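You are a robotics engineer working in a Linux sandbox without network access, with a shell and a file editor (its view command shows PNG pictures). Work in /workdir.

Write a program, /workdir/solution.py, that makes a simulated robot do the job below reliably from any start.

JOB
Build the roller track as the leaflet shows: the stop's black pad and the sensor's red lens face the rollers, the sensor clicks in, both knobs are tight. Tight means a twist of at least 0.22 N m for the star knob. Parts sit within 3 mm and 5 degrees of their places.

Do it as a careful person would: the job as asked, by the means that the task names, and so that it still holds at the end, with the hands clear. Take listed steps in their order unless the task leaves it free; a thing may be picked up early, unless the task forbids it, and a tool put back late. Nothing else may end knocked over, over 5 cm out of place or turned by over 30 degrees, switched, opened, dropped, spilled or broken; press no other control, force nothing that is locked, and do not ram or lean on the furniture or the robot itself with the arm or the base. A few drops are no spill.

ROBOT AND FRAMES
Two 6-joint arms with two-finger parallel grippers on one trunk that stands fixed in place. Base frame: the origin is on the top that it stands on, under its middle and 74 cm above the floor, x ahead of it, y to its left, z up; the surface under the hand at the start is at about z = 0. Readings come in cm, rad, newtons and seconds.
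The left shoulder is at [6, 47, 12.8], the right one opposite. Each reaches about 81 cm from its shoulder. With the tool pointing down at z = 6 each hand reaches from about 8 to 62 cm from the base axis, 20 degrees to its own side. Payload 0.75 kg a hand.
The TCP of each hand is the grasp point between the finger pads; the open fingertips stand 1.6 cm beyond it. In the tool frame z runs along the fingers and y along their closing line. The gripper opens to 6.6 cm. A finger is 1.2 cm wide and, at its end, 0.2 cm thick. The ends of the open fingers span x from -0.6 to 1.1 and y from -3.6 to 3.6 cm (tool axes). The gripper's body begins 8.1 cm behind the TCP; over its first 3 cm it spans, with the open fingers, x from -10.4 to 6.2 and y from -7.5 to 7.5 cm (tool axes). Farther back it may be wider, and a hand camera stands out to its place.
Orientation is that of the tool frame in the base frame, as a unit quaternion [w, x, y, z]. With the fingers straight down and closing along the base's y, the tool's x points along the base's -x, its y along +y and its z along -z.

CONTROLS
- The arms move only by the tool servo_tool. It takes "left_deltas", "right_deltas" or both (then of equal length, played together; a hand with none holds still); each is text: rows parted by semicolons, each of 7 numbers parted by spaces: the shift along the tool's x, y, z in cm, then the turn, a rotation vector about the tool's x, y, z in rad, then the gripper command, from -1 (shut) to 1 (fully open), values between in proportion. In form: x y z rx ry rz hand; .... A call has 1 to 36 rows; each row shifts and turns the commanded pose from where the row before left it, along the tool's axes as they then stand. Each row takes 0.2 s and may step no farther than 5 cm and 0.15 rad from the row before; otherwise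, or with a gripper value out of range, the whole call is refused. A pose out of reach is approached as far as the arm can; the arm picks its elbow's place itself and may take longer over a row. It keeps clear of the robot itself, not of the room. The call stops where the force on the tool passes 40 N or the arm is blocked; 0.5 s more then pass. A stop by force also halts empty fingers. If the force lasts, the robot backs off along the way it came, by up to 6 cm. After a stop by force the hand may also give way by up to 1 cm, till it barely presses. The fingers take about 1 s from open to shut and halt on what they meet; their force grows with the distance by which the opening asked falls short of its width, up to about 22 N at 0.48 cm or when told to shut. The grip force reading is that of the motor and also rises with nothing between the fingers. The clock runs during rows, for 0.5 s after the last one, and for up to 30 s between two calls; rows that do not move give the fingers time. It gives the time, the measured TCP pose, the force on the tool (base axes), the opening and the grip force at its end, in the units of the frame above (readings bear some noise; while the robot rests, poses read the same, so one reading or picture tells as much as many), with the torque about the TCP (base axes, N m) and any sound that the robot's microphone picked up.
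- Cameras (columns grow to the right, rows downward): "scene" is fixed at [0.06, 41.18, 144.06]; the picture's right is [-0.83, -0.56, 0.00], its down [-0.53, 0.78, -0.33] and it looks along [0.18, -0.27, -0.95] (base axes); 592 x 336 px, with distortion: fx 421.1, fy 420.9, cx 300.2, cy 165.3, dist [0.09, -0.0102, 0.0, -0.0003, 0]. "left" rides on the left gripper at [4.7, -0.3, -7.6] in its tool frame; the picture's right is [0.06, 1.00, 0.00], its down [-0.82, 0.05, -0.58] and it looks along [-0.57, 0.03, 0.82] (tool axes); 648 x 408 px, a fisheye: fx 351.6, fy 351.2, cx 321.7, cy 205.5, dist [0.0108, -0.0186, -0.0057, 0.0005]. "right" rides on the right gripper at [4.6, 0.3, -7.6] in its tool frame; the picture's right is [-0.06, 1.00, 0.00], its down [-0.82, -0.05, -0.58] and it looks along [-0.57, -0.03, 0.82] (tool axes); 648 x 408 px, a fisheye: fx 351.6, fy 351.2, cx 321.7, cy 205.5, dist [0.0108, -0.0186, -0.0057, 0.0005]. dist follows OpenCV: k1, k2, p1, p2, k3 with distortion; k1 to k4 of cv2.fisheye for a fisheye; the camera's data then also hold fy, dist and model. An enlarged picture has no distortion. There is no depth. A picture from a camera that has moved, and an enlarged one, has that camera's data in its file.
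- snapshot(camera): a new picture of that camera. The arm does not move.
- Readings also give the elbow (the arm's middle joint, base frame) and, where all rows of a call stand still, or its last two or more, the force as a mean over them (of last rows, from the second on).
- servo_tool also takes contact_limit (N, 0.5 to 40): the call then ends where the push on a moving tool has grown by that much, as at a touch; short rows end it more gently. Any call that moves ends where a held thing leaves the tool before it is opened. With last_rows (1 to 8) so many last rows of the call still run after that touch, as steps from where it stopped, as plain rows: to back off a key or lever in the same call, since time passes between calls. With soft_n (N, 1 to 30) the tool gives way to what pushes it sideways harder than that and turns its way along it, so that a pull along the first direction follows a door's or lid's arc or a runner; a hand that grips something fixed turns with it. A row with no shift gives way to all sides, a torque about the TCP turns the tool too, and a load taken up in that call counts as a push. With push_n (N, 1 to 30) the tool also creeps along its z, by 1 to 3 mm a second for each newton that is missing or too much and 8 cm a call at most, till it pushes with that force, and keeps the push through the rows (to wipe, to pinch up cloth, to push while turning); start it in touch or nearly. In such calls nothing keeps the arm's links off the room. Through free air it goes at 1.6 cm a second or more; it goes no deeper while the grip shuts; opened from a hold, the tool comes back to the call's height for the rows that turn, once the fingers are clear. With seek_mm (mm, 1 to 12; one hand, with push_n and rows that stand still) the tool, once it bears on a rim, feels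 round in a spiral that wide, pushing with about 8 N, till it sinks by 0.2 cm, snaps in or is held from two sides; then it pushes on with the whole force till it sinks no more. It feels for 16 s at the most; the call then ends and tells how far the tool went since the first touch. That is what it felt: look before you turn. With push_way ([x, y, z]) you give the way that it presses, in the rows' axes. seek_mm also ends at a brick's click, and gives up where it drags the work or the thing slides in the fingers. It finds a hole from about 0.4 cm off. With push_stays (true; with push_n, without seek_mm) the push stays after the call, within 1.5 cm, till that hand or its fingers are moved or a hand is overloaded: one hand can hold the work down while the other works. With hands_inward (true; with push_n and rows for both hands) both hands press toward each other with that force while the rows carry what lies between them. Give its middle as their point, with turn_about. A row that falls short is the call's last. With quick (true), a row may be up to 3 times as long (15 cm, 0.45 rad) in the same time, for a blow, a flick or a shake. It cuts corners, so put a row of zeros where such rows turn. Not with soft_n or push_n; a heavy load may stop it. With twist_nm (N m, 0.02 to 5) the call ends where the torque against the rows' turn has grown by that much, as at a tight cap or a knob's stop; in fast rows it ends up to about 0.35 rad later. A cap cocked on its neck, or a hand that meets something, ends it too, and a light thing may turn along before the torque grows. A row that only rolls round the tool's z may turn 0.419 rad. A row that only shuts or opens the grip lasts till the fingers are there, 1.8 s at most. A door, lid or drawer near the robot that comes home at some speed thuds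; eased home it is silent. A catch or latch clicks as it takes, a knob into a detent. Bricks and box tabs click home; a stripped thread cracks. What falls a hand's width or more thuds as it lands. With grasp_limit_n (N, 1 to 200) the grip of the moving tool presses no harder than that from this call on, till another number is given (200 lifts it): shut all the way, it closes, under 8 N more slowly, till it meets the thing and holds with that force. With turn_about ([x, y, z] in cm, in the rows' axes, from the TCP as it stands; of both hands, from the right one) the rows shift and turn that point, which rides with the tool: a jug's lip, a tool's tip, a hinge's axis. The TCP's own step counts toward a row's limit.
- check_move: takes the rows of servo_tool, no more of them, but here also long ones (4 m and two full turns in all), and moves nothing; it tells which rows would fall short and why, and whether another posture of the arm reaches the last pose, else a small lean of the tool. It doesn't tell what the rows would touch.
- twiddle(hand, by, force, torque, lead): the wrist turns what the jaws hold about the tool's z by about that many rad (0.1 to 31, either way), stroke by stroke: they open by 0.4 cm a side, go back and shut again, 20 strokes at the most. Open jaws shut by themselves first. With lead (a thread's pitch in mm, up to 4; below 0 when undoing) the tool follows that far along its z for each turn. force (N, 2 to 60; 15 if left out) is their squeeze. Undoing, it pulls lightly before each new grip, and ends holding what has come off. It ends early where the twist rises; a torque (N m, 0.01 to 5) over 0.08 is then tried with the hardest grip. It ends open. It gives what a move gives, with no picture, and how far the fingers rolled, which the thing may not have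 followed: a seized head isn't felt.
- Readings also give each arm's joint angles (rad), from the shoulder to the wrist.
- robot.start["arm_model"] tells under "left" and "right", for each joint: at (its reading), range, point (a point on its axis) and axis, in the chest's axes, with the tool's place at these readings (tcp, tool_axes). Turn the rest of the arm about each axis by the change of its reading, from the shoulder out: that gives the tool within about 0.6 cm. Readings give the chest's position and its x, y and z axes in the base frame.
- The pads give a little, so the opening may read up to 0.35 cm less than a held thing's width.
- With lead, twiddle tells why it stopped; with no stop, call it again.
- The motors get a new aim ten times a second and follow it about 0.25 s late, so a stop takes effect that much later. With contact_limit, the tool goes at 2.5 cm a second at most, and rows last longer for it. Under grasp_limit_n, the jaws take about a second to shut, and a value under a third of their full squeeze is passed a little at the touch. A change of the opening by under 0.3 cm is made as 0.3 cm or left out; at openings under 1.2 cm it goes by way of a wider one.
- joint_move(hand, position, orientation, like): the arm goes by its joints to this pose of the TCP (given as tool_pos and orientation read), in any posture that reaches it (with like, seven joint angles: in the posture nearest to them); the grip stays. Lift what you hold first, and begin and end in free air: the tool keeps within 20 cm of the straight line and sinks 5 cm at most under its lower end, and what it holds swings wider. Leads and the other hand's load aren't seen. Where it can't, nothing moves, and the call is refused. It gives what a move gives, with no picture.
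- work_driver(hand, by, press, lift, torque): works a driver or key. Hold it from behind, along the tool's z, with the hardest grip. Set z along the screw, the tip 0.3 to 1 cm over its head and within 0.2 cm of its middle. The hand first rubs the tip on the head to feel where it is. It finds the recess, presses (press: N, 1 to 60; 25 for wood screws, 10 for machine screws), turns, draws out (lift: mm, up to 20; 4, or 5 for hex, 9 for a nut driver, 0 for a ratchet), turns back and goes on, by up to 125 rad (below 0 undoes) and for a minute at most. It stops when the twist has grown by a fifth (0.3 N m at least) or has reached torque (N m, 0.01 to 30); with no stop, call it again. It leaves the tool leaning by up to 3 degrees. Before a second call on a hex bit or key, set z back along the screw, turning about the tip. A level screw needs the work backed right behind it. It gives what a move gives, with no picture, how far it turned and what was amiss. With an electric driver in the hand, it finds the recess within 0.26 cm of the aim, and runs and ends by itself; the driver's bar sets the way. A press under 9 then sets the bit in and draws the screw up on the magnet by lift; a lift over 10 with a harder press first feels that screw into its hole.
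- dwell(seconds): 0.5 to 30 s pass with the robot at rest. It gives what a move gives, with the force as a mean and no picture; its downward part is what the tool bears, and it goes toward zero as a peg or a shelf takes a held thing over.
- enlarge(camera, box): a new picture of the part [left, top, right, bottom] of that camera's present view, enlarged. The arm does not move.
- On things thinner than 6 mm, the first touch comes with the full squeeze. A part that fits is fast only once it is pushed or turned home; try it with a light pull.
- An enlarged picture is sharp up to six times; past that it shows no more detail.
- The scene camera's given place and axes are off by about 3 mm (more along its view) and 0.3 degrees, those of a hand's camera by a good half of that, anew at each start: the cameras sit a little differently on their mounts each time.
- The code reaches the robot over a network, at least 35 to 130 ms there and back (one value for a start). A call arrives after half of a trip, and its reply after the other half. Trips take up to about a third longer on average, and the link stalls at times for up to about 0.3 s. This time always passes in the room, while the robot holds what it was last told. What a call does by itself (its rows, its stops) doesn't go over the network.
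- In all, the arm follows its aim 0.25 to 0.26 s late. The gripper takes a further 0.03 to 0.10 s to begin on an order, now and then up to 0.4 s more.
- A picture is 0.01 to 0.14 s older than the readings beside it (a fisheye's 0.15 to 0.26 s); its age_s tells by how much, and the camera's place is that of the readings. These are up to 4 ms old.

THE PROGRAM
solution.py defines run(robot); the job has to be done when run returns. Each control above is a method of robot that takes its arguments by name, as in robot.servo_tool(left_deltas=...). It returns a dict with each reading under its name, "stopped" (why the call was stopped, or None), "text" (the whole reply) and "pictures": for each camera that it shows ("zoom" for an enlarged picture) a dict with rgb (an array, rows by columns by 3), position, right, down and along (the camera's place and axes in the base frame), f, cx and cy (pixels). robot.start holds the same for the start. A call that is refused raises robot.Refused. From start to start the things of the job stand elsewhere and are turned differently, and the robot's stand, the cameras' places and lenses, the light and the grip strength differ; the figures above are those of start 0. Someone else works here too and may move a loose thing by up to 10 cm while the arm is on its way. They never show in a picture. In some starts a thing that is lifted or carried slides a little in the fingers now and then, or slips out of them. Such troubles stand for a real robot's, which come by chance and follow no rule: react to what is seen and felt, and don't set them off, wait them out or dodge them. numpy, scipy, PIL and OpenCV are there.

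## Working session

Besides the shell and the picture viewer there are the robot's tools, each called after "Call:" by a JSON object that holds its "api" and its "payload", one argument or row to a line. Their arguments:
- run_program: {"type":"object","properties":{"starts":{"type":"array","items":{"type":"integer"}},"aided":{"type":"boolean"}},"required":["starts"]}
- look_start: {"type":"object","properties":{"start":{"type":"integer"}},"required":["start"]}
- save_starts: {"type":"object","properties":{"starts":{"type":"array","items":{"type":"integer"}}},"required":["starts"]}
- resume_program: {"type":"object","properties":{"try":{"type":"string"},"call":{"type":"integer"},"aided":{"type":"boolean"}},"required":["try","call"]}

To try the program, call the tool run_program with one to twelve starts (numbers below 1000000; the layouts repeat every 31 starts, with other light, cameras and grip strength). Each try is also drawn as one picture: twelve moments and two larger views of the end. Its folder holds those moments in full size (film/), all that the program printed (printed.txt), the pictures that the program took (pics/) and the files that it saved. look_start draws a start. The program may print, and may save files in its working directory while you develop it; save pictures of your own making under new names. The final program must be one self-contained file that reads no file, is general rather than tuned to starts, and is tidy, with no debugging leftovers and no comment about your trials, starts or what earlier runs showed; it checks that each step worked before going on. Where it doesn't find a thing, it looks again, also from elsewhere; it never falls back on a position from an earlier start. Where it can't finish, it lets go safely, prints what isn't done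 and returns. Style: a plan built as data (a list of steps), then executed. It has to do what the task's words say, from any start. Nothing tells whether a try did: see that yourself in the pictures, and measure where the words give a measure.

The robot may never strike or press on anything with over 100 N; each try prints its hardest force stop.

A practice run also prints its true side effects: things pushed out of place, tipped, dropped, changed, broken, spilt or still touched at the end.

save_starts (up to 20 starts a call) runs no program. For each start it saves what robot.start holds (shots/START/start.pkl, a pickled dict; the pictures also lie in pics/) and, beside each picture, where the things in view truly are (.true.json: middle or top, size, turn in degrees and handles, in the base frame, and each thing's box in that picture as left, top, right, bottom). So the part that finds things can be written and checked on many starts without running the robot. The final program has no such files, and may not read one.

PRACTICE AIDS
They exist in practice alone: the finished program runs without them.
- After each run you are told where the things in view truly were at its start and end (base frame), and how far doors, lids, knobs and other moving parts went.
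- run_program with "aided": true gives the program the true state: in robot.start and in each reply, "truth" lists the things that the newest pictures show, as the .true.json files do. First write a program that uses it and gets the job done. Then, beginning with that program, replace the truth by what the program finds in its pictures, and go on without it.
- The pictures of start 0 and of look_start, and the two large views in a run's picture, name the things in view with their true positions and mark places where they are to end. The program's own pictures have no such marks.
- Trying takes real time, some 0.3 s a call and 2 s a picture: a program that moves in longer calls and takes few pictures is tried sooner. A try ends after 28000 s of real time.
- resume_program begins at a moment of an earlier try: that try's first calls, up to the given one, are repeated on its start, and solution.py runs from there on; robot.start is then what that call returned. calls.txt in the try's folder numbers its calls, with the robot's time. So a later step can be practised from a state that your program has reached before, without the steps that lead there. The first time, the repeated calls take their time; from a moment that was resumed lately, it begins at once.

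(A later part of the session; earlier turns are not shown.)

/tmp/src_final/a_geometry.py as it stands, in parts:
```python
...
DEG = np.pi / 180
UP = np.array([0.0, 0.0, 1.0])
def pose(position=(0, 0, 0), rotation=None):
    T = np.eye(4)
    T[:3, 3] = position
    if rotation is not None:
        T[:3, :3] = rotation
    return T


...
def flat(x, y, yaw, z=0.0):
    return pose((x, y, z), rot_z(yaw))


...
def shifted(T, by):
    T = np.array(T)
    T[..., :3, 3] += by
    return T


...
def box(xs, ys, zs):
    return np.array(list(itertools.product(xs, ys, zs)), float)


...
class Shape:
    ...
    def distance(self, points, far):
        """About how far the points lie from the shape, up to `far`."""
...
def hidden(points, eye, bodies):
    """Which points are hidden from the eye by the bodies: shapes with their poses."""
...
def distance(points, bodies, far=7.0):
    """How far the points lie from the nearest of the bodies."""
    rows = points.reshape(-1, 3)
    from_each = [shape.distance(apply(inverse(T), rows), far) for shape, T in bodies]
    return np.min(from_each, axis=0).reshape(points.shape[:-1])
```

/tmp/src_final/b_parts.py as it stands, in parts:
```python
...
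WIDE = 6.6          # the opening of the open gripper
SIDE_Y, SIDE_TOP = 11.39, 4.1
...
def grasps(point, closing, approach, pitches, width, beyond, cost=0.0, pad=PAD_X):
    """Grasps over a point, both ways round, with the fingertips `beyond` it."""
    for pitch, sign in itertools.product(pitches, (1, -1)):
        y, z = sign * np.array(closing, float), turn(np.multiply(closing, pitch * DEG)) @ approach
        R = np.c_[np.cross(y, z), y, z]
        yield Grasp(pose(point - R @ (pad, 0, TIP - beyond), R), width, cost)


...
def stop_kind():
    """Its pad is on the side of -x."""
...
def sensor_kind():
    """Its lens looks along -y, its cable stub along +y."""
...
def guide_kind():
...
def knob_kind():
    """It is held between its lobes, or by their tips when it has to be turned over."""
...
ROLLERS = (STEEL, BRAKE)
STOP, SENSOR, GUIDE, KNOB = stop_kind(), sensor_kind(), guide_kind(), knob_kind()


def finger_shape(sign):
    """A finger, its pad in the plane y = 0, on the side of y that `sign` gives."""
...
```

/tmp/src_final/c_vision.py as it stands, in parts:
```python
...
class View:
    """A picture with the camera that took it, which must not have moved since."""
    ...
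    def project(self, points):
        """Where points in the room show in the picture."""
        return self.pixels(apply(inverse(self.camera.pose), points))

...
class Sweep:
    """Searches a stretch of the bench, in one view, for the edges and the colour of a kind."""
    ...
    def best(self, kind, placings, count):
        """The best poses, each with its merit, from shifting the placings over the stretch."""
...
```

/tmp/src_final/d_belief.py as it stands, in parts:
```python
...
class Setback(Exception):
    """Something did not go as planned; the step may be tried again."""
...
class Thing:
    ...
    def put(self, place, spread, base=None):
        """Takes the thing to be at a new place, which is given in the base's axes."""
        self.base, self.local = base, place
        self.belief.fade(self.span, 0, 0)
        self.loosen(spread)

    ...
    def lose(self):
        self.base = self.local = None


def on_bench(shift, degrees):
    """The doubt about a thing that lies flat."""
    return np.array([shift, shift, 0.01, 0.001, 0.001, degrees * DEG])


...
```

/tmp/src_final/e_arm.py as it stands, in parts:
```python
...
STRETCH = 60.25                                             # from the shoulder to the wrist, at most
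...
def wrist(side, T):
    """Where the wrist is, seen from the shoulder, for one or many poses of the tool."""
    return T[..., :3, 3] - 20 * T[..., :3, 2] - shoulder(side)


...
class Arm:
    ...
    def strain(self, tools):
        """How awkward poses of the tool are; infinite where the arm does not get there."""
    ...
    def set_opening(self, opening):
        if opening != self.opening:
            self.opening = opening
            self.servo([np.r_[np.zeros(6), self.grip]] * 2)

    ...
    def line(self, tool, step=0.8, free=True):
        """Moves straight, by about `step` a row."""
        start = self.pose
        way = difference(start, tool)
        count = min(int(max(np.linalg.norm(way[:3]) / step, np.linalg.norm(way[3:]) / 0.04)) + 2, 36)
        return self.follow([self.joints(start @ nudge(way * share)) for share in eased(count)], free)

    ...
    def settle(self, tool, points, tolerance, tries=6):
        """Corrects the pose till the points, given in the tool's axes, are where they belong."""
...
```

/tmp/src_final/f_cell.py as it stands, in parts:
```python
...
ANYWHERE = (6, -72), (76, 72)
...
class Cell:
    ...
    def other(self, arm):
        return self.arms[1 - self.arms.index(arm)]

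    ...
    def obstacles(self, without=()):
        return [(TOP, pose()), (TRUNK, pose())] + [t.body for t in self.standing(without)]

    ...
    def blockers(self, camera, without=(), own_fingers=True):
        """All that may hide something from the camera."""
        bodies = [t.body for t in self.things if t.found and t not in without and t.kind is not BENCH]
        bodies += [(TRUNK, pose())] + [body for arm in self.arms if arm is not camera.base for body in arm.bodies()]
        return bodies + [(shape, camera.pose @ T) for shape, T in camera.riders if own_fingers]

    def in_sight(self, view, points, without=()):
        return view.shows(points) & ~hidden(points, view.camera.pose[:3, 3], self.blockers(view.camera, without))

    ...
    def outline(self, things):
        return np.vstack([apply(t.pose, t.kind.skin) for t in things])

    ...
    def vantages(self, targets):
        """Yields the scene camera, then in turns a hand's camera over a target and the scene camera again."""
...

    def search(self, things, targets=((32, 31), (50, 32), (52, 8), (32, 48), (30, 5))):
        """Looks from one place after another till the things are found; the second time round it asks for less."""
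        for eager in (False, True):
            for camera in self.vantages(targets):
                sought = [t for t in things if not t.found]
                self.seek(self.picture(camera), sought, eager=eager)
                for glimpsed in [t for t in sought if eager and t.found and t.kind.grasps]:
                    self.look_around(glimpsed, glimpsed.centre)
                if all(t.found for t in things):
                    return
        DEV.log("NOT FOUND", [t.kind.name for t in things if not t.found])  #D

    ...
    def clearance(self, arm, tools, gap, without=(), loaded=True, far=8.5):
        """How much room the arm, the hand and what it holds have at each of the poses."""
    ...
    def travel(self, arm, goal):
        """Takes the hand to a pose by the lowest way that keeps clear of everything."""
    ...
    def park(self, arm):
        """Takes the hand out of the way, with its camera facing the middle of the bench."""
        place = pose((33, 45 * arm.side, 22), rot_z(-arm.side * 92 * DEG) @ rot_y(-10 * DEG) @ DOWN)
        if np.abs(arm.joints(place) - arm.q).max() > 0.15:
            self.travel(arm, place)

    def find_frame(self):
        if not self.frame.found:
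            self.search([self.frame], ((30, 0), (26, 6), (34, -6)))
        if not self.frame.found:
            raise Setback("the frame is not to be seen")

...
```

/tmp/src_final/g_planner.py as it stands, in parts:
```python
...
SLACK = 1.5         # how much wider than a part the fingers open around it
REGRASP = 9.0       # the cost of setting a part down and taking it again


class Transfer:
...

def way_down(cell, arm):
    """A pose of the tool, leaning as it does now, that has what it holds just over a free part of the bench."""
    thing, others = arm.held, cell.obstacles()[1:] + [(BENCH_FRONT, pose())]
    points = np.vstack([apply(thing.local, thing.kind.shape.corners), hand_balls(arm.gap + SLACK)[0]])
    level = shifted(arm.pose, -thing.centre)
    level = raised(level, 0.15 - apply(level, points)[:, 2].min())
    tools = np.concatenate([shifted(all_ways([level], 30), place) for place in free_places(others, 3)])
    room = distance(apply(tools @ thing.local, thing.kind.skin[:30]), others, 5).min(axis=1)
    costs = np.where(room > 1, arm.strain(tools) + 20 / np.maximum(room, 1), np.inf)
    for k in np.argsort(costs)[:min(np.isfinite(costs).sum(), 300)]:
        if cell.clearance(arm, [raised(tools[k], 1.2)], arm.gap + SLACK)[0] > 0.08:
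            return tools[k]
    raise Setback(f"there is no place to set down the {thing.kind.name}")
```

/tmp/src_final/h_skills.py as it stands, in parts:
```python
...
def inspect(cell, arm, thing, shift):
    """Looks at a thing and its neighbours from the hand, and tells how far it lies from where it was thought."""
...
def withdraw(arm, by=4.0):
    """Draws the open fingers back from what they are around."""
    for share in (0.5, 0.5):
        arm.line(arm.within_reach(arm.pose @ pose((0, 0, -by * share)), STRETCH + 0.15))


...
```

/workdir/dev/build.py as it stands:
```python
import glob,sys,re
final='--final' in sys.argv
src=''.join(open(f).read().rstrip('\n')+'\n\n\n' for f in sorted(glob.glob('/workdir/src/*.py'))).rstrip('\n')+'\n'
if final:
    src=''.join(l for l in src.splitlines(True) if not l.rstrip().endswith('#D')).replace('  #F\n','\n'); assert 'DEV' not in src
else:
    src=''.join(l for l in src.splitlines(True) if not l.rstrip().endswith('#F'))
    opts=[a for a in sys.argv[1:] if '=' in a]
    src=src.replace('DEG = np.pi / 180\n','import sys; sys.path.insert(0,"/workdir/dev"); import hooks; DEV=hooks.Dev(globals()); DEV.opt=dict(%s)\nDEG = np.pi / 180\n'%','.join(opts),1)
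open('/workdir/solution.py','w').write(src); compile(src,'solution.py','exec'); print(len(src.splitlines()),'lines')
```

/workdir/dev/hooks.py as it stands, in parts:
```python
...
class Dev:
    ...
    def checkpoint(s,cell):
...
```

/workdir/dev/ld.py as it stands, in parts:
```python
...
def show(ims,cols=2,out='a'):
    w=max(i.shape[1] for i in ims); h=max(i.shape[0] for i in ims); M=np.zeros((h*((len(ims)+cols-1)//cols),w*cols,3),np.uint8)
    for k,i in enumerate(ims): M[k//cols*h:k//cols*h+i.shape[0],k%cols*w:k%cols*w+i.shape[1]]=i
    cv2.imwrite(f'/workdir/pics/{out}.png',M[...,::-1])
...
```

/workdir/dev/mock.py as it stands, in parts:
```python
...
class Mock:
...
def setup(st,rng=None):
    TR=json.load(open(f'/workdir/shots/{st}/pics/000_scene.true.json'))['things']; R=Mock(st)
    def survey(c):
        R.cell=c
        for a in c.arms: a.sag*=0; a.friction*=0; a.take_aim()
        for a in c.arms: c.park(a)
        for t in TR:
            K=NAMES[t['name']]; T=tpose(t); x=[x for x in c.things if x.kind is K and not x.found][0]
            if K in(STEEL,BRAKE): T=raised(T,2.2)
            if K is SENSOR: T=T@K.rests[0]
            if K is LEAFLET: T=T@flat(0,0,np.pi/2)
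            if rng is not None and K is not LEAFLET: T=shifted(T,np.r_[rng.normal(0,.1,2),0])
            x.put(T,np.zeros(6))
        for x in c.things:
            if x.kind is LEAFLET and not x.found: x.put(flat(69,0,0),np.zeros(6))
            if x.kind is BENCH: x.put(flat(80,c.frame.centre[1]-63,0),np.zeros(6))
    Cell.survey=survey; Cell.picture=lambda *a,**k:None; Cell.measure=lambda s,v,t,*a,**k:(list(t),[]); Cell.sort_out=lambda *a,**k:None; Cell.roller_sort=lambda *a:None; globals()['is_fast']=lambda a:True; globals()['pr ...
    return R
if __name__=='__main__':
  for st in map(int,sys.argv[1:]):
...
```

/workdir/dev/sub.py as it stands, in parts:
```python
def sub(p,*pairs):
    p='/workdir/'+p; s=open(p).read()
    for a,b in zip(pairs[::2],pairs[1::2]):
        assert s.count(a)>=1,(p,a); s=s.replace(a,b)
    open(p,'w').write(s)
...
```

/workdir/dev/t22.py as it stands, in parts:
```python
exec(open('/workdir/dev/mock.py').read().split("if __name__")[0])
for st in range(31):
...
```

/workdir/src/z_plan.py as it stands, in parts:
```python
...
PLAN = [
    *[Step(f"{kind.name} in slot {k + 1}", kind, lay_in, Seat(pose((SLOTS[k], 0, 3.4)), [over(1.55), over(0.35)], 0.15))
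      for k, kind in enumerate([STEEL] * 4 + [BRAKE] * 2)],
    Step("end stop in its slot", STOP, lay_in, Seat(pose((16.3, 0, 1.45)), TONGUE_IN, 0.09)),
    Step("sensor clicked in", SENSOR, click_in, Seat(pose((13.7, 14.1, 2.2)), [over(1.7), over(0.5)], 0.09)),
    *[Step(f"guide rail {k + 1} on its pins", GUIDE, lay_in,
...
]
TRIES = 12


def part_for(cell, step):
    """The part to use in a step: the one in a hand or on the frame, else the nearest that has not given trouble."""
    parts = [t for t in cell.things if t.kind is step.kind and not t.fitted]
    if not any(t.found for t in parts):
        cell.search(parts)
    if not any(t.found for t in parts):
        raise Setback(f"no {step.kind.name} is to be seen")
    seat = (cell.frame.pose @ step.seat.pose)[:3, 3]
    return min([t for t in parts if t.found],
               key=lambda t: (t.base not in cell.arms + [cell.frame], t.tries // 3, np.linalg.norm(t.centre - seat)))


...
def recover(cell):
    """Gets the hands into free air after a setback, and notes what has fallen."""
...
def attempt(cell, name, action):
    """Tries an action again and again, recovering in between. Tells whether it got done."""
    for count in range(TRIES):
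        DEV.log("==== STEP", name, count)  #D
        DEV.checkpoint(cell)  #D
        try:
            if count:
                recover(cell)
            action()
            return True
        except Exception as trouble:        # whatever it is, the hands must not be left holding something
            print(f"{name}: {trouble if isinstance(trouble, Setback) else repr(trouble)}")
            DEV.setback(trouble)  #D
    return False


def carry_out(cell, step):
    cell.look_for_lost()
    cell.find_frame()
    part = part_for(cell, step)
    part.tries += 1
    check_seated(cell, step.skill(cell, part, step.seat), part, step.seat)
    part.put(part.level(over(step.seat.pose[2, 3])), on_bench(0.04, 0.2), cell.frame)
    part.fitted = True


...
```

```bash
cd /workdir; ls runs/042_start23/pics | grep png | sort -n | head -60 | tr '\n' ' '; cat src/d_belief.py | sed -n 40,132p
```

```text
000_left.png 000_right.png 000_scene.png 008_scene.png 009_zoom.png 013_left.png 017_left.png 021_left.png 025_left.png 031_right.png 034_right.png 038_right.png 042_right.png 046_zoom.png 047_scene.png 048_zoom.png 049_zoom.png 050_zoom.png 051_zoom.png 053_zoom.png 054_zoom.png 055_zoom.png 056_zoom.png 060_left.png 061_zoom.png 062_zoom.png 063_zoom.png 065_zoom.png 066_scene.png 067_zoom.png 068_zoom.png 069_zoom.png 070_zoom.png 071_zoom.png 076_right.png 077_zoom.png 078_zoom.png 080_zoom.png 081_zoom.png 082_zoom.png 083_scene.png 084_zoom.png 085_zoom.png 086_zoom.png 087_zoom.png 088_zoom.png 093_left.png 094_scene.png 095_zoom.png 096_zoom.png 097_zoom.png 102_right.png 103_zoom.png 104_zoom.png 105_zoom.png 106_scene.png 107_zoom.png 112_left.png 113_zoom.png 114_scene.png 
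    def restore(self, saved):
        self.covariance = saved[0].copy()
        for entry, value in zip(self.entries, saved[1]):
            setattr(*entry, value)


class Thing:
    """A thing with its pose: in the room, or on a base (a hand or another thing) that carries it."""

    def __init__(self, belief, kind):
        self.belief, self.kind, self.base, self.local = belief, kind, None, None
        self.span = belief.add(self, "local")
        self.last = None                        # where it was when it got lost
        self.fallen = []                        # the way it came to rest after that
        self.fitted, self.tries = False, 0
        self.failed = []                        # the arms and grasps that did not get hold of it
        self.turned, self.arm = 0.0, None       # how far a knob is screwed on, and by which arm

    @property
    def found(self):
        return self.local is not None and (self.base is None or self.base.found)

    @property
    def pose(self):
        return self.base.pose @ self.local if self.base else self.local

    @property
    def body(self):
        return self.kind.shape, self.pose

    @property
    def centre(self):
        return apply(self.pose, self.kind.shape.centre)

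    def slopes(self):
        """How the error of its pose depends on the belief's unknowns."""
        own = self.belief.rows(self.span)
        return own + adjoint(inverse(self.local)) @ self.base.slopes() if self.base else own

    def put(self, place, spread, base=None):
        """Takes the thing to be at a new place, which is given in the base's axes."""
        self.base, self.local = base, place
        self.belief.fade(self.span, 0, 0)
        self.loosen(spread)

    def loosen(self, spread):
        """Adds doubt: shifts along the base's axes and turns about them."""
        ways = np.kron(np.eye(2), self.local[:3, :3].T) * spread
        if self.kind in ROLLERS:
            ways[4] = 0
        if self.kind is KNOB:       # on its side, it rolls
            ways = np.c_[ways, np.eye(6)[5] * spread[5] * np.hypot(*self.local[2, :2])]
        self.belief.fade(self.span, 1, ways @ ways.T)

    def turn(self, mix_up):
        """Takes the thing to lie the other way round."""
        self.local, covariance, carry = self.local @ mix_up, self.belief.covariance, adjoint(inverse(mix_up))
        covariance[self.span] = carry @ covariance[self.span]
        covariance[:, self.span] = covariance[:, self.span] @ carry.T

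    def level(self, rest):
        """Its pose, if it lay exactly as the resting pose has it, shifted and turned about the vertical."""
        stand = self.local @ inverse(rest)
        return flat(*stand[:2, 3], heading(stand)) @ rest

    def lose(self):
        self.base = self.local = None


def on_bench(shift, degrees):
    """The doubt about a thing that lies flat."""
    return np.array([shift, shift, 0.01, 0.001, 0.001, degrees * DEG])


class Camera(Thing):
    """The scene camera, or the one on an arm; that one learns how it sits from the fingers in its picture."""

    def __init__(self, belief, name, picture, arm=None):
        super().__init__(belief, None)
        self.name, self.lens = name, View(picture, self)
        if arm:
            spread = block_diag(np.diag(np.r_[np.full(3, 0.15), np.full(3, 0.003)] ** 2), np.zeros((12, 12)))
            fit = Fit(self.lens, MOUNTS[name], fingers(arm.gap), spread).solve()
            self.put(fit.poses[0], np.r_[0.03, 0.02, 0.04, np.full(3, 0.1 * DEG)], arm)
            belief.fade(self.span, 1, fit.covariance[:6, :6])
        else:
            axes = Rotation.from_matrix(np.array([picture["right"], picture["down"], picture["along"]]).T).as_matrix()
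            self.put(pose(picture["position"], axes), np.r_[0.4, 0.4, 0.7, np.full(3, 0.35 * DEG)])

    @property
    def riders(self):
        return [(shape, inverse(self.local) @ T) for shape, T in fingers(self.base.gap)] if self.base else []
```

```bash
cd /workdir; cat > dev/t23.py <<'E'
exec(open('/workdir/dev/mock.py').read().split("if __name__")[0])
keep={k:getattr(Cell,k) for k in ('measure','sort_out')}
DEV.calls=0; DEV.opt={'mock':1}; DEV.save=lambda:None; DEV.f=io.StringIO(); R=setup(23)
c=Cell(R); c.survey(); DEV.f=sys.stdout; P=__builtins__.print
for k,v in keep.items(): setattr(Cell,k,v)
knob=[t for t in c.things if t.kind is KNOB][1]; true=knob.pose.copy(); knob.lose()
J=json.load(open('runs/042_start23/pics/066_scene.json')); J['rgb']=cv2.imread('runs/042_start23/pics/066_scene.png')[...,::-1]
J2=json.load(open('runs/042_start23/pics/047_scene.json')); J2['rgb']=cv2.imread('runs/042_start23/pics/047_scene.png')[...,::-1]
v=View(J2,c.scene)
for m,T in Sweep(v,*ANYWHERE,c.blockers(c.scene)).best(KNOB,[flat(0,0,y*DEG) for y in KNOB.yaws],8): P('%.2f'%m,T[:3,3])
knob.put(true,on_bench(.8,12))
P(c.in_sight(v,c.outline([knob]),[knob]).mean(), v.project(true[None,:3,3]))
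for b in c.blockers(c.scene,[knob]):
    h=hidden(c.outline([knob]),c.scene.pose[:3,3],[b]).mean()
    if h: P(h,b[1][:3,3],len(b[0].solids))
show([cv2.resize(x['rgb'][150:330,200:420],None,fx=3,fy=3,interpolation=cv2.INTER_CUBIC) for x in (J2,J)])
E
python3 dev/t23.py
```

```text
0.50 [ 27.9 -62.4   0. ]
0.46 [ 33.  -62.4   0. ]
0.46 [ 66.9 -63.    0. ]
0.45 [ 58.5 -62.7   0. ]
0.44 [ 24.9 -62.7   0. ]
0.43 [ 30.6 -62.7   0. ]
0.42 [ 50.7 -62.4   0. ]
0.41 [ 38.4 -63.3   0. ]
0.0 [[301.13 246.82]]
1.0 [0. 0. 0.] 8
1.0 [ 6.  47.  12.8] 1
1.0 [10.79 47.26 14.22] 1
0.46511627906976744 [ 3.21 46.85 43.27] 1
```

View /workdir/pics/a.png

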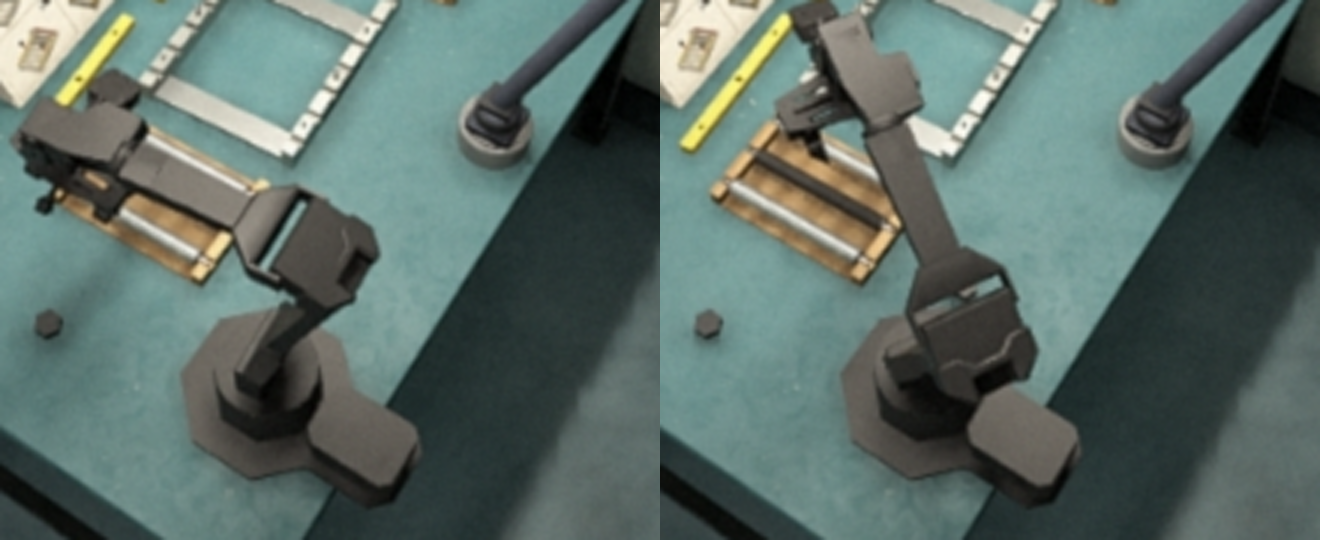

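```bash
cd /workdir; python3 - <<'E'
import json,pickle,collections
D=collections.defaultdict(list)
for st in range(31):
    for t in json.load(open(f'/workdir/shots/{st}/pics/000_scene.true.json'))['things']: D[t['name']].append((round(t['centre'][0]),round(t['centre'][1])))
for k in ('star knob','photo sensor','end stop','guide rail','track frame'): print(k,sorted(D[k]))
print([tuple(round(v) for v in pickle.load(open(f'/workdir/shots/{st}/start.pkl','rb'))['pictures']['scene']['position']) for st in range(31)])
E
cat > dev/cover.py <<'E'
exec(open('/workdir/dev/mock.py').read().split("if __name__")[0])
P=__builtins__.print
targets=eval(sys.argv[1]); xs,ys=np.arange(6,72,2.),np.arange(-70,71,2.)
G=box(xs,ys,(1.3,)); tot=np.zeros(len(G)); free=np.zeros(len(G))
for st in map(int,sys.argv[2:]):
    DEV.calls=0; DEV.opt={'mock':1}; DEV.save=lambda:None; DEV.f=io.StringIO(); R=setup(st)
    c=Cell(R); c.survey(); seen=np.zeros(len(G)); ok=distance(G,c.obstacles()[1:])>2.2
    for cam in c.vantages(targets):
        s=np.mean([c.in_sight(cam.lens,G+d) for d in box((-1.3,1.3),(-1.3,1.3),(0,))],axis=0)>.7
        if cam is not c.scene: seen+=s&(np.linalg.norm(G-cam.pose[:3,3],axis=1)<65)
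        else: seen+=.34*s
    tot+=ok&(seen<1); free+=ok
M=tot.reshape(len(xs),len(ys)); F=free.reshape(M.shape)
for i in range(len(xs))[::-1]: P('%3d'%xs[i],''.join(' ' if not F[i,j] else '.' if not M[i,j] else str(min(int(M[i,j]),9)) for j in range(len(ys))[::-1]))
E
time python3 dev/cover.py '((32, 31), (50, 32), (52, 8), (32, 48), (30, 5))' 0 3 7 12 16 22 23 29 30
```

```text
star knob [(10, 34), (17, 38), (18, 34), (20, 41), (21, 47), (21, 51), (22, 44), (22, 46), (22, 49), (22, 49), (25, 39), (25, 41), (25, 54), (26, 48), (26, 54), (27, 38), (28, 46), (28, 47), (29, 46), (31, 45), (31, 47), (31, 53), (32, 35), (32, 47), (34, 46), (34, 55), (35, 38), (35, 47), (35, 50), (36, 36), (36, 50), (36, 52), (38, 42), (38, 45), (38, 46), (38, 48), (38, 49), (38, 52), (39, 55), (40, 37), (40, 38), (42, 42), (42, 43), (42, 46), (42, 51), (43, 36), (43, 45), (43, 47), (44, 34), (44, 50), (45, 48), (47, 46), (48, 43), (49, 43), (52, 46), (53, 25), (53, 46), (54, 34), (56, 38), (59, 41), (61, 30), (63, 38)]
photo sensor [(38, -37), (45, -50), (46, -54), (46, -24), (47, -39), (48, -35), (49, -20), (51, -36), (51, -24), (52, -39), (52, -35), (52, -33), (52, -24), (54, -44), (55, -23), (56, -33), (56, -29), (58, -38), (58, -31), (59, -33), (60, -22), (61, -38), (61, -28), (61, -26), (62, -35), (62, -27), (62, -27), (64, -35), (64, -34), (64, -31), (66, -26)]
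end stop [(26, -54), (27, -43), (28, -45), (28, -44), (28, -35), (29, -59), (29, -58), (29, -43), (30, -56), (30, -51), (31, -55), (32, -56), (33, -31), (34, -47), (34, -45), (35, -47), (35, -47), (38, -57), (38, -40), (39, -60), (39, -47), (39, -46), (39, -41), (41, -54), (41, -47), (41, -41), (42, -48), (43, -50), (43, -43), (46, -40), (55, -38)]
guide rail [(45, -27), (45, -3), (48, 29), (49, -12), (49, 34), (50, -20), (50, -10), (50, 10), (51, -26), (51, -10), (51, 4), (51, 12), (51, 20), (51, 23), (51, 23), (51, 29), (52, -16), (52, -6), (52, 0), (52, 1), (52, 26), (52, 30), (52, 34), (53, -27), (53, -25), (53, -23), (53, -20), (53, -13), (53, -9), (53, -8), (53, -5), (53, -5), (53, 22), (53, 24), (54, -18), (54, -17), (54, -7), (54, -7), (54, -7), (54, -6), (54, 11), (54, 11), (54, 15), (54, 17), (54, 23), (54, 23), (54, 24), (54, 24), (54, 24), (54, 26), (55, -7), (55, 27), (55, 44), (56, -19), (56, -9), (56, 29), (56, 39), (57, 37), (58, 36), (60, -48), (60, 38), (66, 17)]
track frame [(23, -5), (23, 4), (26, -8), (27, -7), (27, 4), (28, -7), (28, -5), (28, -3), (28, 2), (28, 2), (29, 2), (29, 4), (29, 4), (29, 9), (30, -1), (30, 4), (31, -8), (32, -7), (32, -7), (32, -2), (32, 0), (32, 3), (33, 2), (33, 5), (34, -6), (34, 0), (34, 3), (34, 4), (35, 3), (35, 4), (36, 4)]
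[(0, 41, 144), (-18, 5, 149), (-21, 110, 142), (1, 5, 112), (-62, 109, 113), (1, -16, 111), (-50, 121, 119), (9, -33, 116), (-7, -7, 152), (8, 25, 112), (-12, -4, 151), (-47, 66, 115), (11, -7, 114), (-1, -48, 147), (-4, 9, 151), (8, 24, 118), (8, 19, 118), (-10, 28, 143), (4, -2, 115), (-9, 7, 146), (-14, -12, 149), (-47, 150, 67), (-7, 20, 151), (-31, 98, 160), (-13, 26, 141), (10, -6, 123), (-32, 97, 149), (-17, 23, 141), (11, 6, 114), (-24, 53, 120), (9, -25, 111)]
 70 1221...........................          .............................2
 68 ..11...........................          ..............................
 66 ...............................          ..............................
 64 ...............................          ..............................
 62 ..............................            .............................
 60 ..............................            .............................
 58 ..............................           ..............................
 56 .......................................................................
 54 .......................................................................
 52 .......................................................................
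 50 .......................................................................
 48 .......................................................................
 46 .......................................................................
 44 .................................... ..................................
 42 .................. .............. .....................................
 40 .................. ...............................................1111.
 38 ....................    ... .......................................1...
 36 ...................     ... ......................  ...................
 34 ....................    . . ....................    ...................
 32 ....................    . . ....................     ..................
 30 ....................    . . ....................     ..................
 28 1...................    ... ....................     ..................
 26 111.................    ... ....................     ..................
 24 1111................    ... .....................    ..................
 22 111111...........................................    .................1
 20 5554422.........................................................1423235
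 18 5554433344    ...........................................    6888724335
 16 55555777        .......................................        99954335
 14 6688888          .....................................          9954336
 12 878888            ...................................            954337
 10 888888            ...................................            954337
  8 888888            ...................................            954337
  6 988888            1..............     ...............            954337
real	0m11.992s
user	0m12.224s
sys	0m0.084s
```

```bash
cd /workdir; sed -i 's/else: seen+=.34\*s/else: seen+=float(os.environ.get("W",.34))*s/' dev/cover.py; W=0 python3 dev/cover.py '((32, 31), (50, 32), (52, 8), (32, 48), (30, 5))' 0 3 7 12 16 22 23 29 30;  W=0 python3 dev/cover.py '((32, 31), (50, 32), (52, 8), (32, 48), (30, 5), (14,28),(18,64))' 0 3 7 12 16 22 23 29 30
```

```text
 70 6973....1......................          ............................26
 68 .451...........................          ...........................111
 66 ...............................          ..............................
 64 ...............................          ..............................
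 62 ..............................            .............................
 60 ..............................            .............................
 58 ..............................           ..............................
 56 .......................................................................
 54 .......................................................................
 52 .......................................................................
 50 .......................................................................
 48 .......................................................................
 46 .......................................................................
 44 .................................... ..................................
 42 .................. .............. .....................................
 40 .2221............. ...............................................22221
 38 ..211...............    ... ......................................121..
 36 ...................     ... ......................  ...................
 34 ....................    . . ....................    ...................
 32 ....................    . . ....................     ..................
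 30 ....................    . . ....................     ..................
 28 1...................    ... ....................     .................1
 26 111.................    ... ....................     ...............111
 24 1111................    ... .....................    ..............1111
 22 111111...........................................    ............221111
 20 7777775.........................................................5954337
 18 7777777776    211........................................    6889954337
 16 77777899        222....................................        99954337
 14 7799999          2222.................................          9954337
 12 999999            2222...............................            954337
 10 999999            75222............................26            954337
  8 999999            7756222........................2266            954337
  6 999999            87866622.......     .........333578            954337
 70 6973....1......................          ............................26
 68 .451...........................          ...........................111
 66 ...............................          ..............................
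 64 ...............................          ..............................
 62 ..............................            .............................
 60 ..............................            .............................
 58 ..............................           ..............................
 56 .......................................................................
 54 .......................................................................
 52 .......................................................................
 50 .......................................................................
 48 .......................................................................
 46 .......................................................................
 44 .................................... ..................................
 42 .................. .............. .....................................
 40 .................. ..................................................11
 38 ....................    ... ........................................1..
 36 ...................     ... ......................  ...................
 34 ....................    . . ....................    ...................
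 32 ....................    . . ....................     ..................
 30 ....................    . . ....................     ..................
 28 ....................    ... ....................     ..................
 26 ....................    ... ....................     ..................
 24 ....................    ... .....................    ..................
 22 .................................................    ..................
 20 .......................................................................
 18 ..........    2..........................................    ..........
 16 ........        .......................................        ........
 14 .......          .....................................          .......
 12 ......            ...................................            ......
 10 ......            ...................................            ......
  8 ......            ...................................            ......
  6 ......            ...............     ...............            ......
```

```bash
cd /workdir; grep -n "class Setback" -A4 src/*.py; grep -n "^def shifted" -A12 src/a_geometry.py; grep -n "^def distance" -A16 src/*.py; grep -n "^def box" -A6 src/a_geometry.py; sed -n 1,30p src/a_geometry.py; cat dev/sub.py; cat dev/seg.sh
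```

```text
src/d_belief.py:5:class Setback(Exception):
src/d_belief.py-6-    """Something did not go as planned; the step may be tried again."""
src/d_belief.py-7-
src/d_belief.py-8-
src/d_belief.py-9-class Belief:
97:def shifted(T, by):
98-    T = np.array(T)
99-    T[..., :3, 3] += by
100-    return T
101-
102-
103-def raised(T, by):
104-    return shifted(T, UP * by)
105-
106-
107-def between(A, B, share):
108-    return A @ nudge(difference(A, B) * share)
109-
src/a_geometry.py:244:def distance(points, bodies, far=7.0):
src/a_geometry.py-245-    """How far the points lie from the nearest of the bodies."""
src/a_geometry.py-246-    rows = points.reshape(-1, 3)
src/a_geometry.py-247-    from_each = [shape.distance(apply(inverse(T), rows), far) for shape, T in bodies]
src/a_geometry.py-248-    return np.min(from_each, axis=0).reshape(points.shape[:-1])
src/a_geometry.py-249-
123:def box(xs, ys, zs):
124-    return np.array(list(itertools.product(xs, ys, zs)), float)
125-
126-
127-def prism(profile, ys):
128-    """An x-z profile drawn out along y."""
129-    return np.array([(x, y, z) for x, z in profile for y in ys], float)
"""Builds the roller track of the leaflet with a two-armed robot.

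The job is the list PLAN at the end of this file; run() carries it out step by step.

Things are found by matching the edges of their known shapes to the pictures. One filter keeps
the poses of all things together with the errors of the arms and cameras, so each look also
makes the hands more exact. For each part a planner picks the hand, the grasp and, if need be,
a place to take it anew. Each part is looked at before it is gripped, over its seat and after it
is let go. A check that fails raises a Setback; the step is then tried again from what is seen.
"""

import collections
import contextlib
import functools
import itertools

import cv2
import numpy as np
from scipy.linalg import block_diag
from scipy.spatial import ConvexHull
from scipy.spatial.transform import Rotation

# --------------------------------------------------------------------------------------
# Poses: 4 x 4 matrices, lengths in cm, angles in rad
# --------------------------------------------------------------------------------------

DEG = np.pi / 180
UP = np.array([0.0, 0.0, 1.0])


def sub(p,*pairs):
    p='/workdir/'+p; s=open(p).read()
    for a,b in zip(pairs[::2],pairs[1::2]):
        assert s.count(a)>=1,(p,a); s=s.replace(a,b)
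    open(p,'w').write(s)
def cut(p,a,b,new):
    p='/workdir/'+p; s=open(p).read(); i=s.index(a); j=s.index(b,i) if b else len(s); open(p,'w').write(s[:i]+new+s[j:])
# seg.sh RUN from to [width] [maxlines]
awk -F'|' -v a=$2 -v b=$3 '$1>=a && $1<=b' /workdir/runs/$1/dev.log | grep -v "travel\|None stops so far\|sweep\|   guess\|sort \|tinted\|stray?" | cut -c1-${4:-170} | head -${5:-40}
```

```bash
cd /workdir; python3 - <<'E'
exec(open('dev/sub.py').read())
sub('src/d_belief.py','''the step may be tried again."""

''','''the step may be tried again."""

    def __init__(self, reason, tries=1):
        super().__init__(reason)
        self.tries = tries      # how many of the step's tries it uses up

''')
sub('src/d_belief.py','''        self.turned, self.arm = 0.0, None       # how far a knob is screwed on, and by which arm
''','''        self.turned, self.arm = 0.0, None       # how far a knob is screwed on, and by which arm
        self.slid = 0.0                         # how far the frame has been slid
''')
sub('src/f_cell.py','''def search(self, things, targets=((32, 31), (50, 32), (52, 8), (32, 48), (30, 5))):''','''def search(self, things, targets=TARGETS):''',
'''SHAKE = ''','''TARGETS = (32, 31), (50, 32), (52, 8), (32, 48), (14, 28), (30, 5), (18, 64)   # seen from a hand, they cover its side
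SHAKE = ''',
'''raise Setback("the frame is not to be seen")''','''raise Setback("the frame is not to be seen", tries=3)''')
sub('src/g_planner.py','''def way_down(cell, arm):''','''def plan_slide(cell, arm, tool):
    """The grasp and the shift that slide the frame so that the arm gets well to a pose over it, if there are any."""
    frame, shifts = cell.frame, box(np.arange(-4, 4.1, 0.5), np.arange(-4, 4.1, 0.5), (0,))
    others = cell.obstacles([t for t in cell.things if frame in (t, t.base)])[1:]
    room = distance(cell.outline([frame]) + shifts[:, None], others).min(axis=1)
    lengths, stretch = (np.linalg.norm(v, axis=1) for v in (shifts, wrist(arm.side, tool) + shifts))
    costs = lengths + 3 * np.maximum(stretch - 58, 0) + 2 * np.maximum(2 - room, 0)
    shift = shifts[np.where((lengths == 0) | (lengths < SLIDE - frame.slid) & (room > 0.8), costs, np.inf).argmin()]
    holds = np.array([frame.pose @ grasp.pose for grasp in SIDE_HOLDS])
    costs = np.maximum(arm.strain(holds), arm.strain(holds @ pose((0, 0, -3))))
    costs += np.linalg.norm(holds[:, :3, 3] - tool[:3, 3], axis=1) / 2
    costs[cell.clearance(arm, holds, SIDE_HOLDS[0].width + SLACK, loaded=False) < 0.08] = np.inf
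    return (SIDE_HOLDS[costs.argmin()], shift) if np.linalg.norm(shift) > 0.6 and costs.min() < np.inf else None


def way_down(cell, arm):''','''REGRASP = 9.0       # the cost of setting a part down and taking it again
''','''REGRASP = 9.0       # the cost of setting a part down and taking it again
SLIDE = 3.8         # how far the frame may be slid, in all
''')
sub('src/b_parts.py','''STOP, SENSOR, GUIDE, KNOB = stop_kind(), sensor_kind(), guide_kind(), knob_kind()
''','''STOP, SENSOR, GUIDE, KNOB = stop_kind(), sensor_kind(), guide_kind(), knob_kind()
SIDE_HOLDS = [grasp for point in box((4.6, -4.6), (SIDE_Y, -SIDE_Y), (3.3,))      # of the frame, between two slots
              for grasp in grasps(point, (0, 1, 0), -UP, (-30, -20, -10, 0, 10, 20, 30), 2.0, 0.6)]
''')
sub('src/h_skills.py','''# --------------------------------------------------------------------------------------
# Fitting parts''','''def slide_frame(cell, arm, grasp, shift):
    """Takes the frame by a side, slides it over the bench, and finds it anew."""
    frame = cell.frame
    cell.park(cell.other(arm))
    arm.set_opening(grasp.width + SLACK)
    cell.travel(arm, frame.pose @ grasp.pose @ pose((0, 0, -3)))
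    if inspect(cell, arm, frame, 0) > 1:
        raise Setback("the frame has been moved")
    arm.line(frame.pose @ grasp.pose)
    arm.settle(frame.pose @ grasp.pose, box((-3, 3), (0,), (0,)), 0.14, 4)
    arm.set_opening(0)
    start, held = arm.pose, abs(arm.gap - grasp.width) < 0.4
    DEV.log("GRIP frame", arm.gap, arm.force)  #D
    if held:
        frame.slid += np.linalg.norm(shift)
        arm.line(shifted(start, shift), 0.2, free=False)
    DEV.log("SLID", shift, (arm.pose - start)[:3, 3], arm.gap, arm.force, arm.torque)  #D
    frame.put(shifted(frame.pose, (arm.pose - start)[:3, 3] * (1, 1, 0)), on_bench(0.5, 3))
    arm.set_opening(grasp.width + SLACK)
    withdraw(arm)
    arm.set_opening(WIDE)
    if not held:
        raise Setback("the frame was not grasped")
    cell.park(arm)
    frame.lose()
    cell.survey()


def draw_near(cell, over_frame):
    """Slides the frame a little toward a shoulder, if a pose of the tool over it is hardly within reach."""
    tool, limit = cell.frame.pose @ over_frame, STRETCH - (0.25 if any(t.fitted for t in cell.things) else 0.75)
    limit = DEV.opt.get("limit", limit) if not cell.frame.slid and sum(t.fitted for t in cell.things) >= DEV.opt.get("after", 0) else limit  #D
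    arm = min(cell.arms, key=lambda a: np.linalg.norm(wrist(a.side, tool)))
    DEV.log("stretch %.2f" % np.linalg.norm(wrist(arm.side, tool)))  #D
    if np.linalg.norm(wrist(arm.side, tool)) > limit and not arm.held:
        slide = plan_slide(cell, arm, tool)
        if slide:
            slide_frame(cell, arm, *slide)


# --------------------------------------------------------------------------------------
# Fitting parts''')
sub('src/z_plan.py','''TRIES = 12
''','''OVER_STUDS = [step.seat.pose @ step.seat.way[0] @ KNOB.grasps[0].pose for step in PLAN if step.kind is KNOB]
TRIES = 12
''','''is to be seen")''','''is to be seen", tries=4)''',
'''    for count in range(TRIES):
        DEV.log("==== STEP", name, count)  #D
        DEV.checkpoint(cell)  #D
        try:
            if count:
                recover(cell)
            action()
            return True
        except Exception as trouble:        # whatever it is, the hands must not be left holding something
            print(f"{name}: {trouble if isinstance(trouble, Setback) else repr(trouble)}")
''','''    used = 0
    while used < TRIES:
        DEV.log("==== STEP", name, used)  #D
        DEV.checkpoint(cell)  #D
        try:
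            if used:
                recover(cell)
            action()
            return True
        except Exception as trouble:        # whatever it is, the hands must not be left holding something
            setback = trouble if isinstance(trouble, Setback) else Setback(repr(trouble))
            print(f"{name}: {setback}")
            used += setback.tries
''','''    cell.find_frame()
    part = ''','''    cell.find_frame()
    for tool in OVER_STUDS:
        draw_near(cell, tool)
    part = ''')
E
cat > dev/t22b.py <<'E'
exec(open('/workdir/dev/mock.py').read().split("if __name__")[0])
P=__builtins__.print
for st in range(31):
    DEV.f=io.StringIO(); DEV.calls=0; DEV.opt={'steps':range(12),'mock':1}; DEV.save=lambda:None; R=setup(st)
    c=Cell(R); c.survey()
    for o in OVER_STUDS:
        tool=c.frame.pose@o; arm=min(c.arms,key=lambda a:np.linalg.norm(wrist(a.side,tool))); s=np.linalg.norm(wrist(arm.side,tool))
        if s>58.5:
            r=plan_slide(c,arm,tool)
            P(st,arm.name,'%.1f'%s,r and (r[1],r[0].pose[:3,3],r[0].pose[:3,2],'%.1f'%np.linalg.norm(wrist(arm.side,tool)+r[1]),'%.1f'%arm.strain(c.frame.pose@r[0].pose)))
E
python3 dev/t22b.py; python3 dev/build.py 'steps=[10]' && echo built
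```

```text
3 left 59.3 (array([-1.,  1.,  0.]), array([-4.3 , 11.39,  4.28]), array([ 0.,  0., -1.]), '58.0', '0.0')
8 left 59.2 (array([-1.,  1.,  0.]), array([-4.3 , 11.39,  4.28]), array([ 0.,  0., -1.]), '57.8', '0.0')
10 left 59.2 (array([-1.5,  0.5,  0. ]), array([-4.3 , 11.39,  4.28]), array([ 0.,  0., -1.]), '57.8', '0.0')
22 left 60.8 (array([-1.5,  2.5,  0. ]), array([-4.3 , 11.39,  4.28]), array([ 0.,  0., -1.]), '58.1', '0.0')
23 left 58.6 (array([-0.5,  0.5,  0. ]), array([-4.3 , 11.39,  4.28]), array([ 0.,  0., -1.]), '57.9', '0.0')
24 left 59.6 (array([-1.5,  1. ,  0. ]), array([-4.3 , 11.39,  4.28]), array([ 0.,  0., -1.]), '57.9', '0.0')
26 left 60.0 (array([-1.5,  1.5,  0. ]), array([-4.3 , 11.39,  4.28]), array([ 0.,  0., -1.]), '57.9', '0.0')
29 right 59.2 (array([-1.5,  0. ,  0. ]), array([ -4.3 , -11.39,   4.28]), array([ 0.,  0., -1.]), '58.1', '0.0')
2376 lines
built
```

```bash
cd /workdir; python3 dev/build.py 'steps=[8,9,10,11]'
```

```text
2376 lines
```

Call:
{"api": "run_program", "payload": {
  "starts": [22,23]
}}

```text
start 22: the program ran to its end; ended at 619 s after 378 calls; force stops 0; side effects: none; picture: runs/044_start22/film.png
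truly, at the start (base frame, cm): track frame middle [32.3, -0.5, 3.2], turned -93.0 degrees; steel roller middle [32.4, 35.4, 2.2], turned -96.0 degrees; steel roller middle [30.8, -25.3, 2.2], turned -90.0 degrees; steel roller middle [31.2, 24.2, 2.2], turned -96.0 degrees; steel roller middle [30.9, -36.5, 2.2], turned -90.0 degrees; brake roller middle [31.8, 29.8, 2.2], turned -96.0 degrees; brake roller middle [30.8, -30.9, 2.2], turned -90.0 degrees; end stop middle [26.5, -53.8, 2.5], turned -147.0 degrees; guide rail middle [57.4, 36.8, 0.8], turned 112.0 degrees; guide rail middle [54.1, -17.5, 0.8], turned -96.0 degrees; star knob middle [29.4, 46.1, 1.3], turned -68.0 degrees; star knob middle [37.8, 44.8, 1.3], turned 147.0 degrees; photo sensor middle [61.8, -27.4, 1.0], turned 34.0 degrees; roller cradle middle [30.8, -31.0, 1.3], turned -90.0 degrees; roller cradle middle [31.8, 29.7, 1.3], turned -96.0 degrees; leaflet middle [68.9, -2.0, 13.3], turned -90.0 degrees
truly, at the end (base frame, cm): track frame middle [31.0, 0.8, 3.2], turned -89.0 degrees; steel roller middle [32.4, 35.4, 2.2], turned -96.0 degrees; steel roller middle [30.8, -25.3, 2.2], turned -90.0 degrees; steel roller middle [31.2, 24.2, 2.2], turned -96.0 degrees; steel roller middle [30.9, -36.5, 2.2], turned -90.0 degrees; brake roller middle [31.8, 29.8, 2.2], turned -96.0 degrees; brake roller middle [30.8, -30.9, 2.2], turned -90.0 degrees; end stop middle [26.5, -53.8, 2.5], turned -147.0 degrees; guide rail middle [18.2, 2.9, 4.9], turned 91.0 degrees; guide rail middle [40.9, 3.1, 4.9], turned -89.0 degrees; star knob middle [18.1, 2.9, 6.9], turned -66.0 degrees; star knob middle [40.9, 3.2, 6.9], turned 71.0 degrees; photo sensor middle [61.8, -27.4, 1.0], turned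 34.0 degrees; roller cradle middle [30.8, -31.0, 1.3], turned -90.0 degrees; roller cradle middle [31.8, 29.7, 1.3], turned -96.0 degrees
The roller track is built.

start 23: the program ran to its end; ended at 4091 s after 1716 calls; force stops 0; side effects: none; picture: runs/044_start23/film.png
truly, at the start (base frame, cm): track frame middle [35.2, 3.9, 3.2], turned -87.0 degrees; steel roller middle [33.0, 38.0, 2.2], turned -89.0 degrees; steel roller middle [28.2, -18.4, 2.2], turned -84.0 degrees; steel roller middle [33.2, 26.8, 2.2], turned -89.0 degrees; steel roller middle [29.4, -29.6, 2.2], turned -84.0 degrees; brake roller middle [33.1, 32.4, 2.2], turned -89.0 degrees; brake roller middle [28.8, -24.0, 2.2], turned -84.0 degrees; end stop middle [55.2, -37.8, 2.5], turned -68.0 degrees; guide rail middle [53.7, 23.9, 0.8], turned -86.0 degrees; guide rail middle [53.8, -7.0, 0.8], turned -89.0 degrees; star knob middle [33.5, 55.2, 1.3], turned 178.0 degrees; star knob middle [9.5, 33.6, 1.3], turned -112.0 degrees; photo sensor middle [45.6, -23.8, 1.0], turned 134.0 degrees; roller cradle middle [28.8, -24.1, 1.3], turned -84.0 degrees; roller cradle middle [33.1, 32.3, 1.3], turned -89.0 degrees; leaflet middle [68.5, 11.0, 13.3], turned -88.0 degrees
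truly, at the end (base frame, cm): track frame middle [35.0, 4.1, 3.2], turned -87.0 degrees; steel roller middle [33.0, 38.0, 2.2], turned -89.0 degrees; steel roller middle [28.2, -18.4, 2.2], turned -84.0 degrees; steel roller middle [33.2, 26.8, 2.2], turned -89.0 degrees; steel roller middle [29.4, -29.6, 2.2], turned -84.0 degrees; brake roller middle [33.1, 32.4, 2.2], turned -89.0 degrees; brake roller middle [28.8, -24.0, 2.2], turned -84.0 degrees; end stop middle [55.2, -37.8, 2.5], turned -68.0 degrees; guide rail middle [22.1, 5.8, 4.9], turned -87.0 degrees; guide rail middle [44.9, 6.8, 4.9], turned -87.0 degrees; star knob middle [44.9, 6.8, 6.9], turned -152.0 degrees; star knob middle [22.1, 5.7, 6.9], turned -122.0 degrees; photo sensor middle [45.6, -23.8, 1.0], turned 134.0 degrees; roller cradle middle [33.1, 32.3, 1.3], turned -89.0 degrees; roller cradle middle [28.8, -24.1, 1.3], turned -84.0 degrees
The roller track is built.
```

```bash
cd /workdir; cat runs/044_start23/printed.txt | cut -c1-200; grep -n "STEP\|SETBACK\|NOT FOUND" runs/044_start23/dev.log | cut -c1-160; grep "SLID\|GRIP frame\|stretch\|SETBACK" runs/044_start22/dev.log | cut -c1-200; ls runs/044_start23/pics | wc -l; ls runs/044_start23/fits | wc -l
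```

```text
The roller track is built.
1:0|0 ==== STEP survey 0
2793:1078|2942 NOT FOUND ['star knob']
2813:1078|2942 ==== STEP guide rail 1 on its pins 0
2848:1117|2996 ==== STEP guide rail 2 on its pins 0
2879:1156|3059 ==== STEP star knob 1 tight 0
2945:1260|3223 ==== STEP star knob 2 tight 0
3839:1715|4085 ==== STEP hands clear 0
54|92 stretch 60.90
61|106 GRIP frame 1.98 [ 5.5 -6.3  2.3]
62|110 SLID [-2.5  2.   0. ] [-1.68  1.97 -0.02] 2.04 [ 13.4 -12.    0.3] [0.19 0.41 0.27]
99|184 stretch 49.05
133|231 stretch 58.75
133|231 stretch 49.05
169|287 stretch 58.73
169|287 stretch 49.01
276|452 stretch 58.62
276|452 stretch 48.98
1604
1590
```

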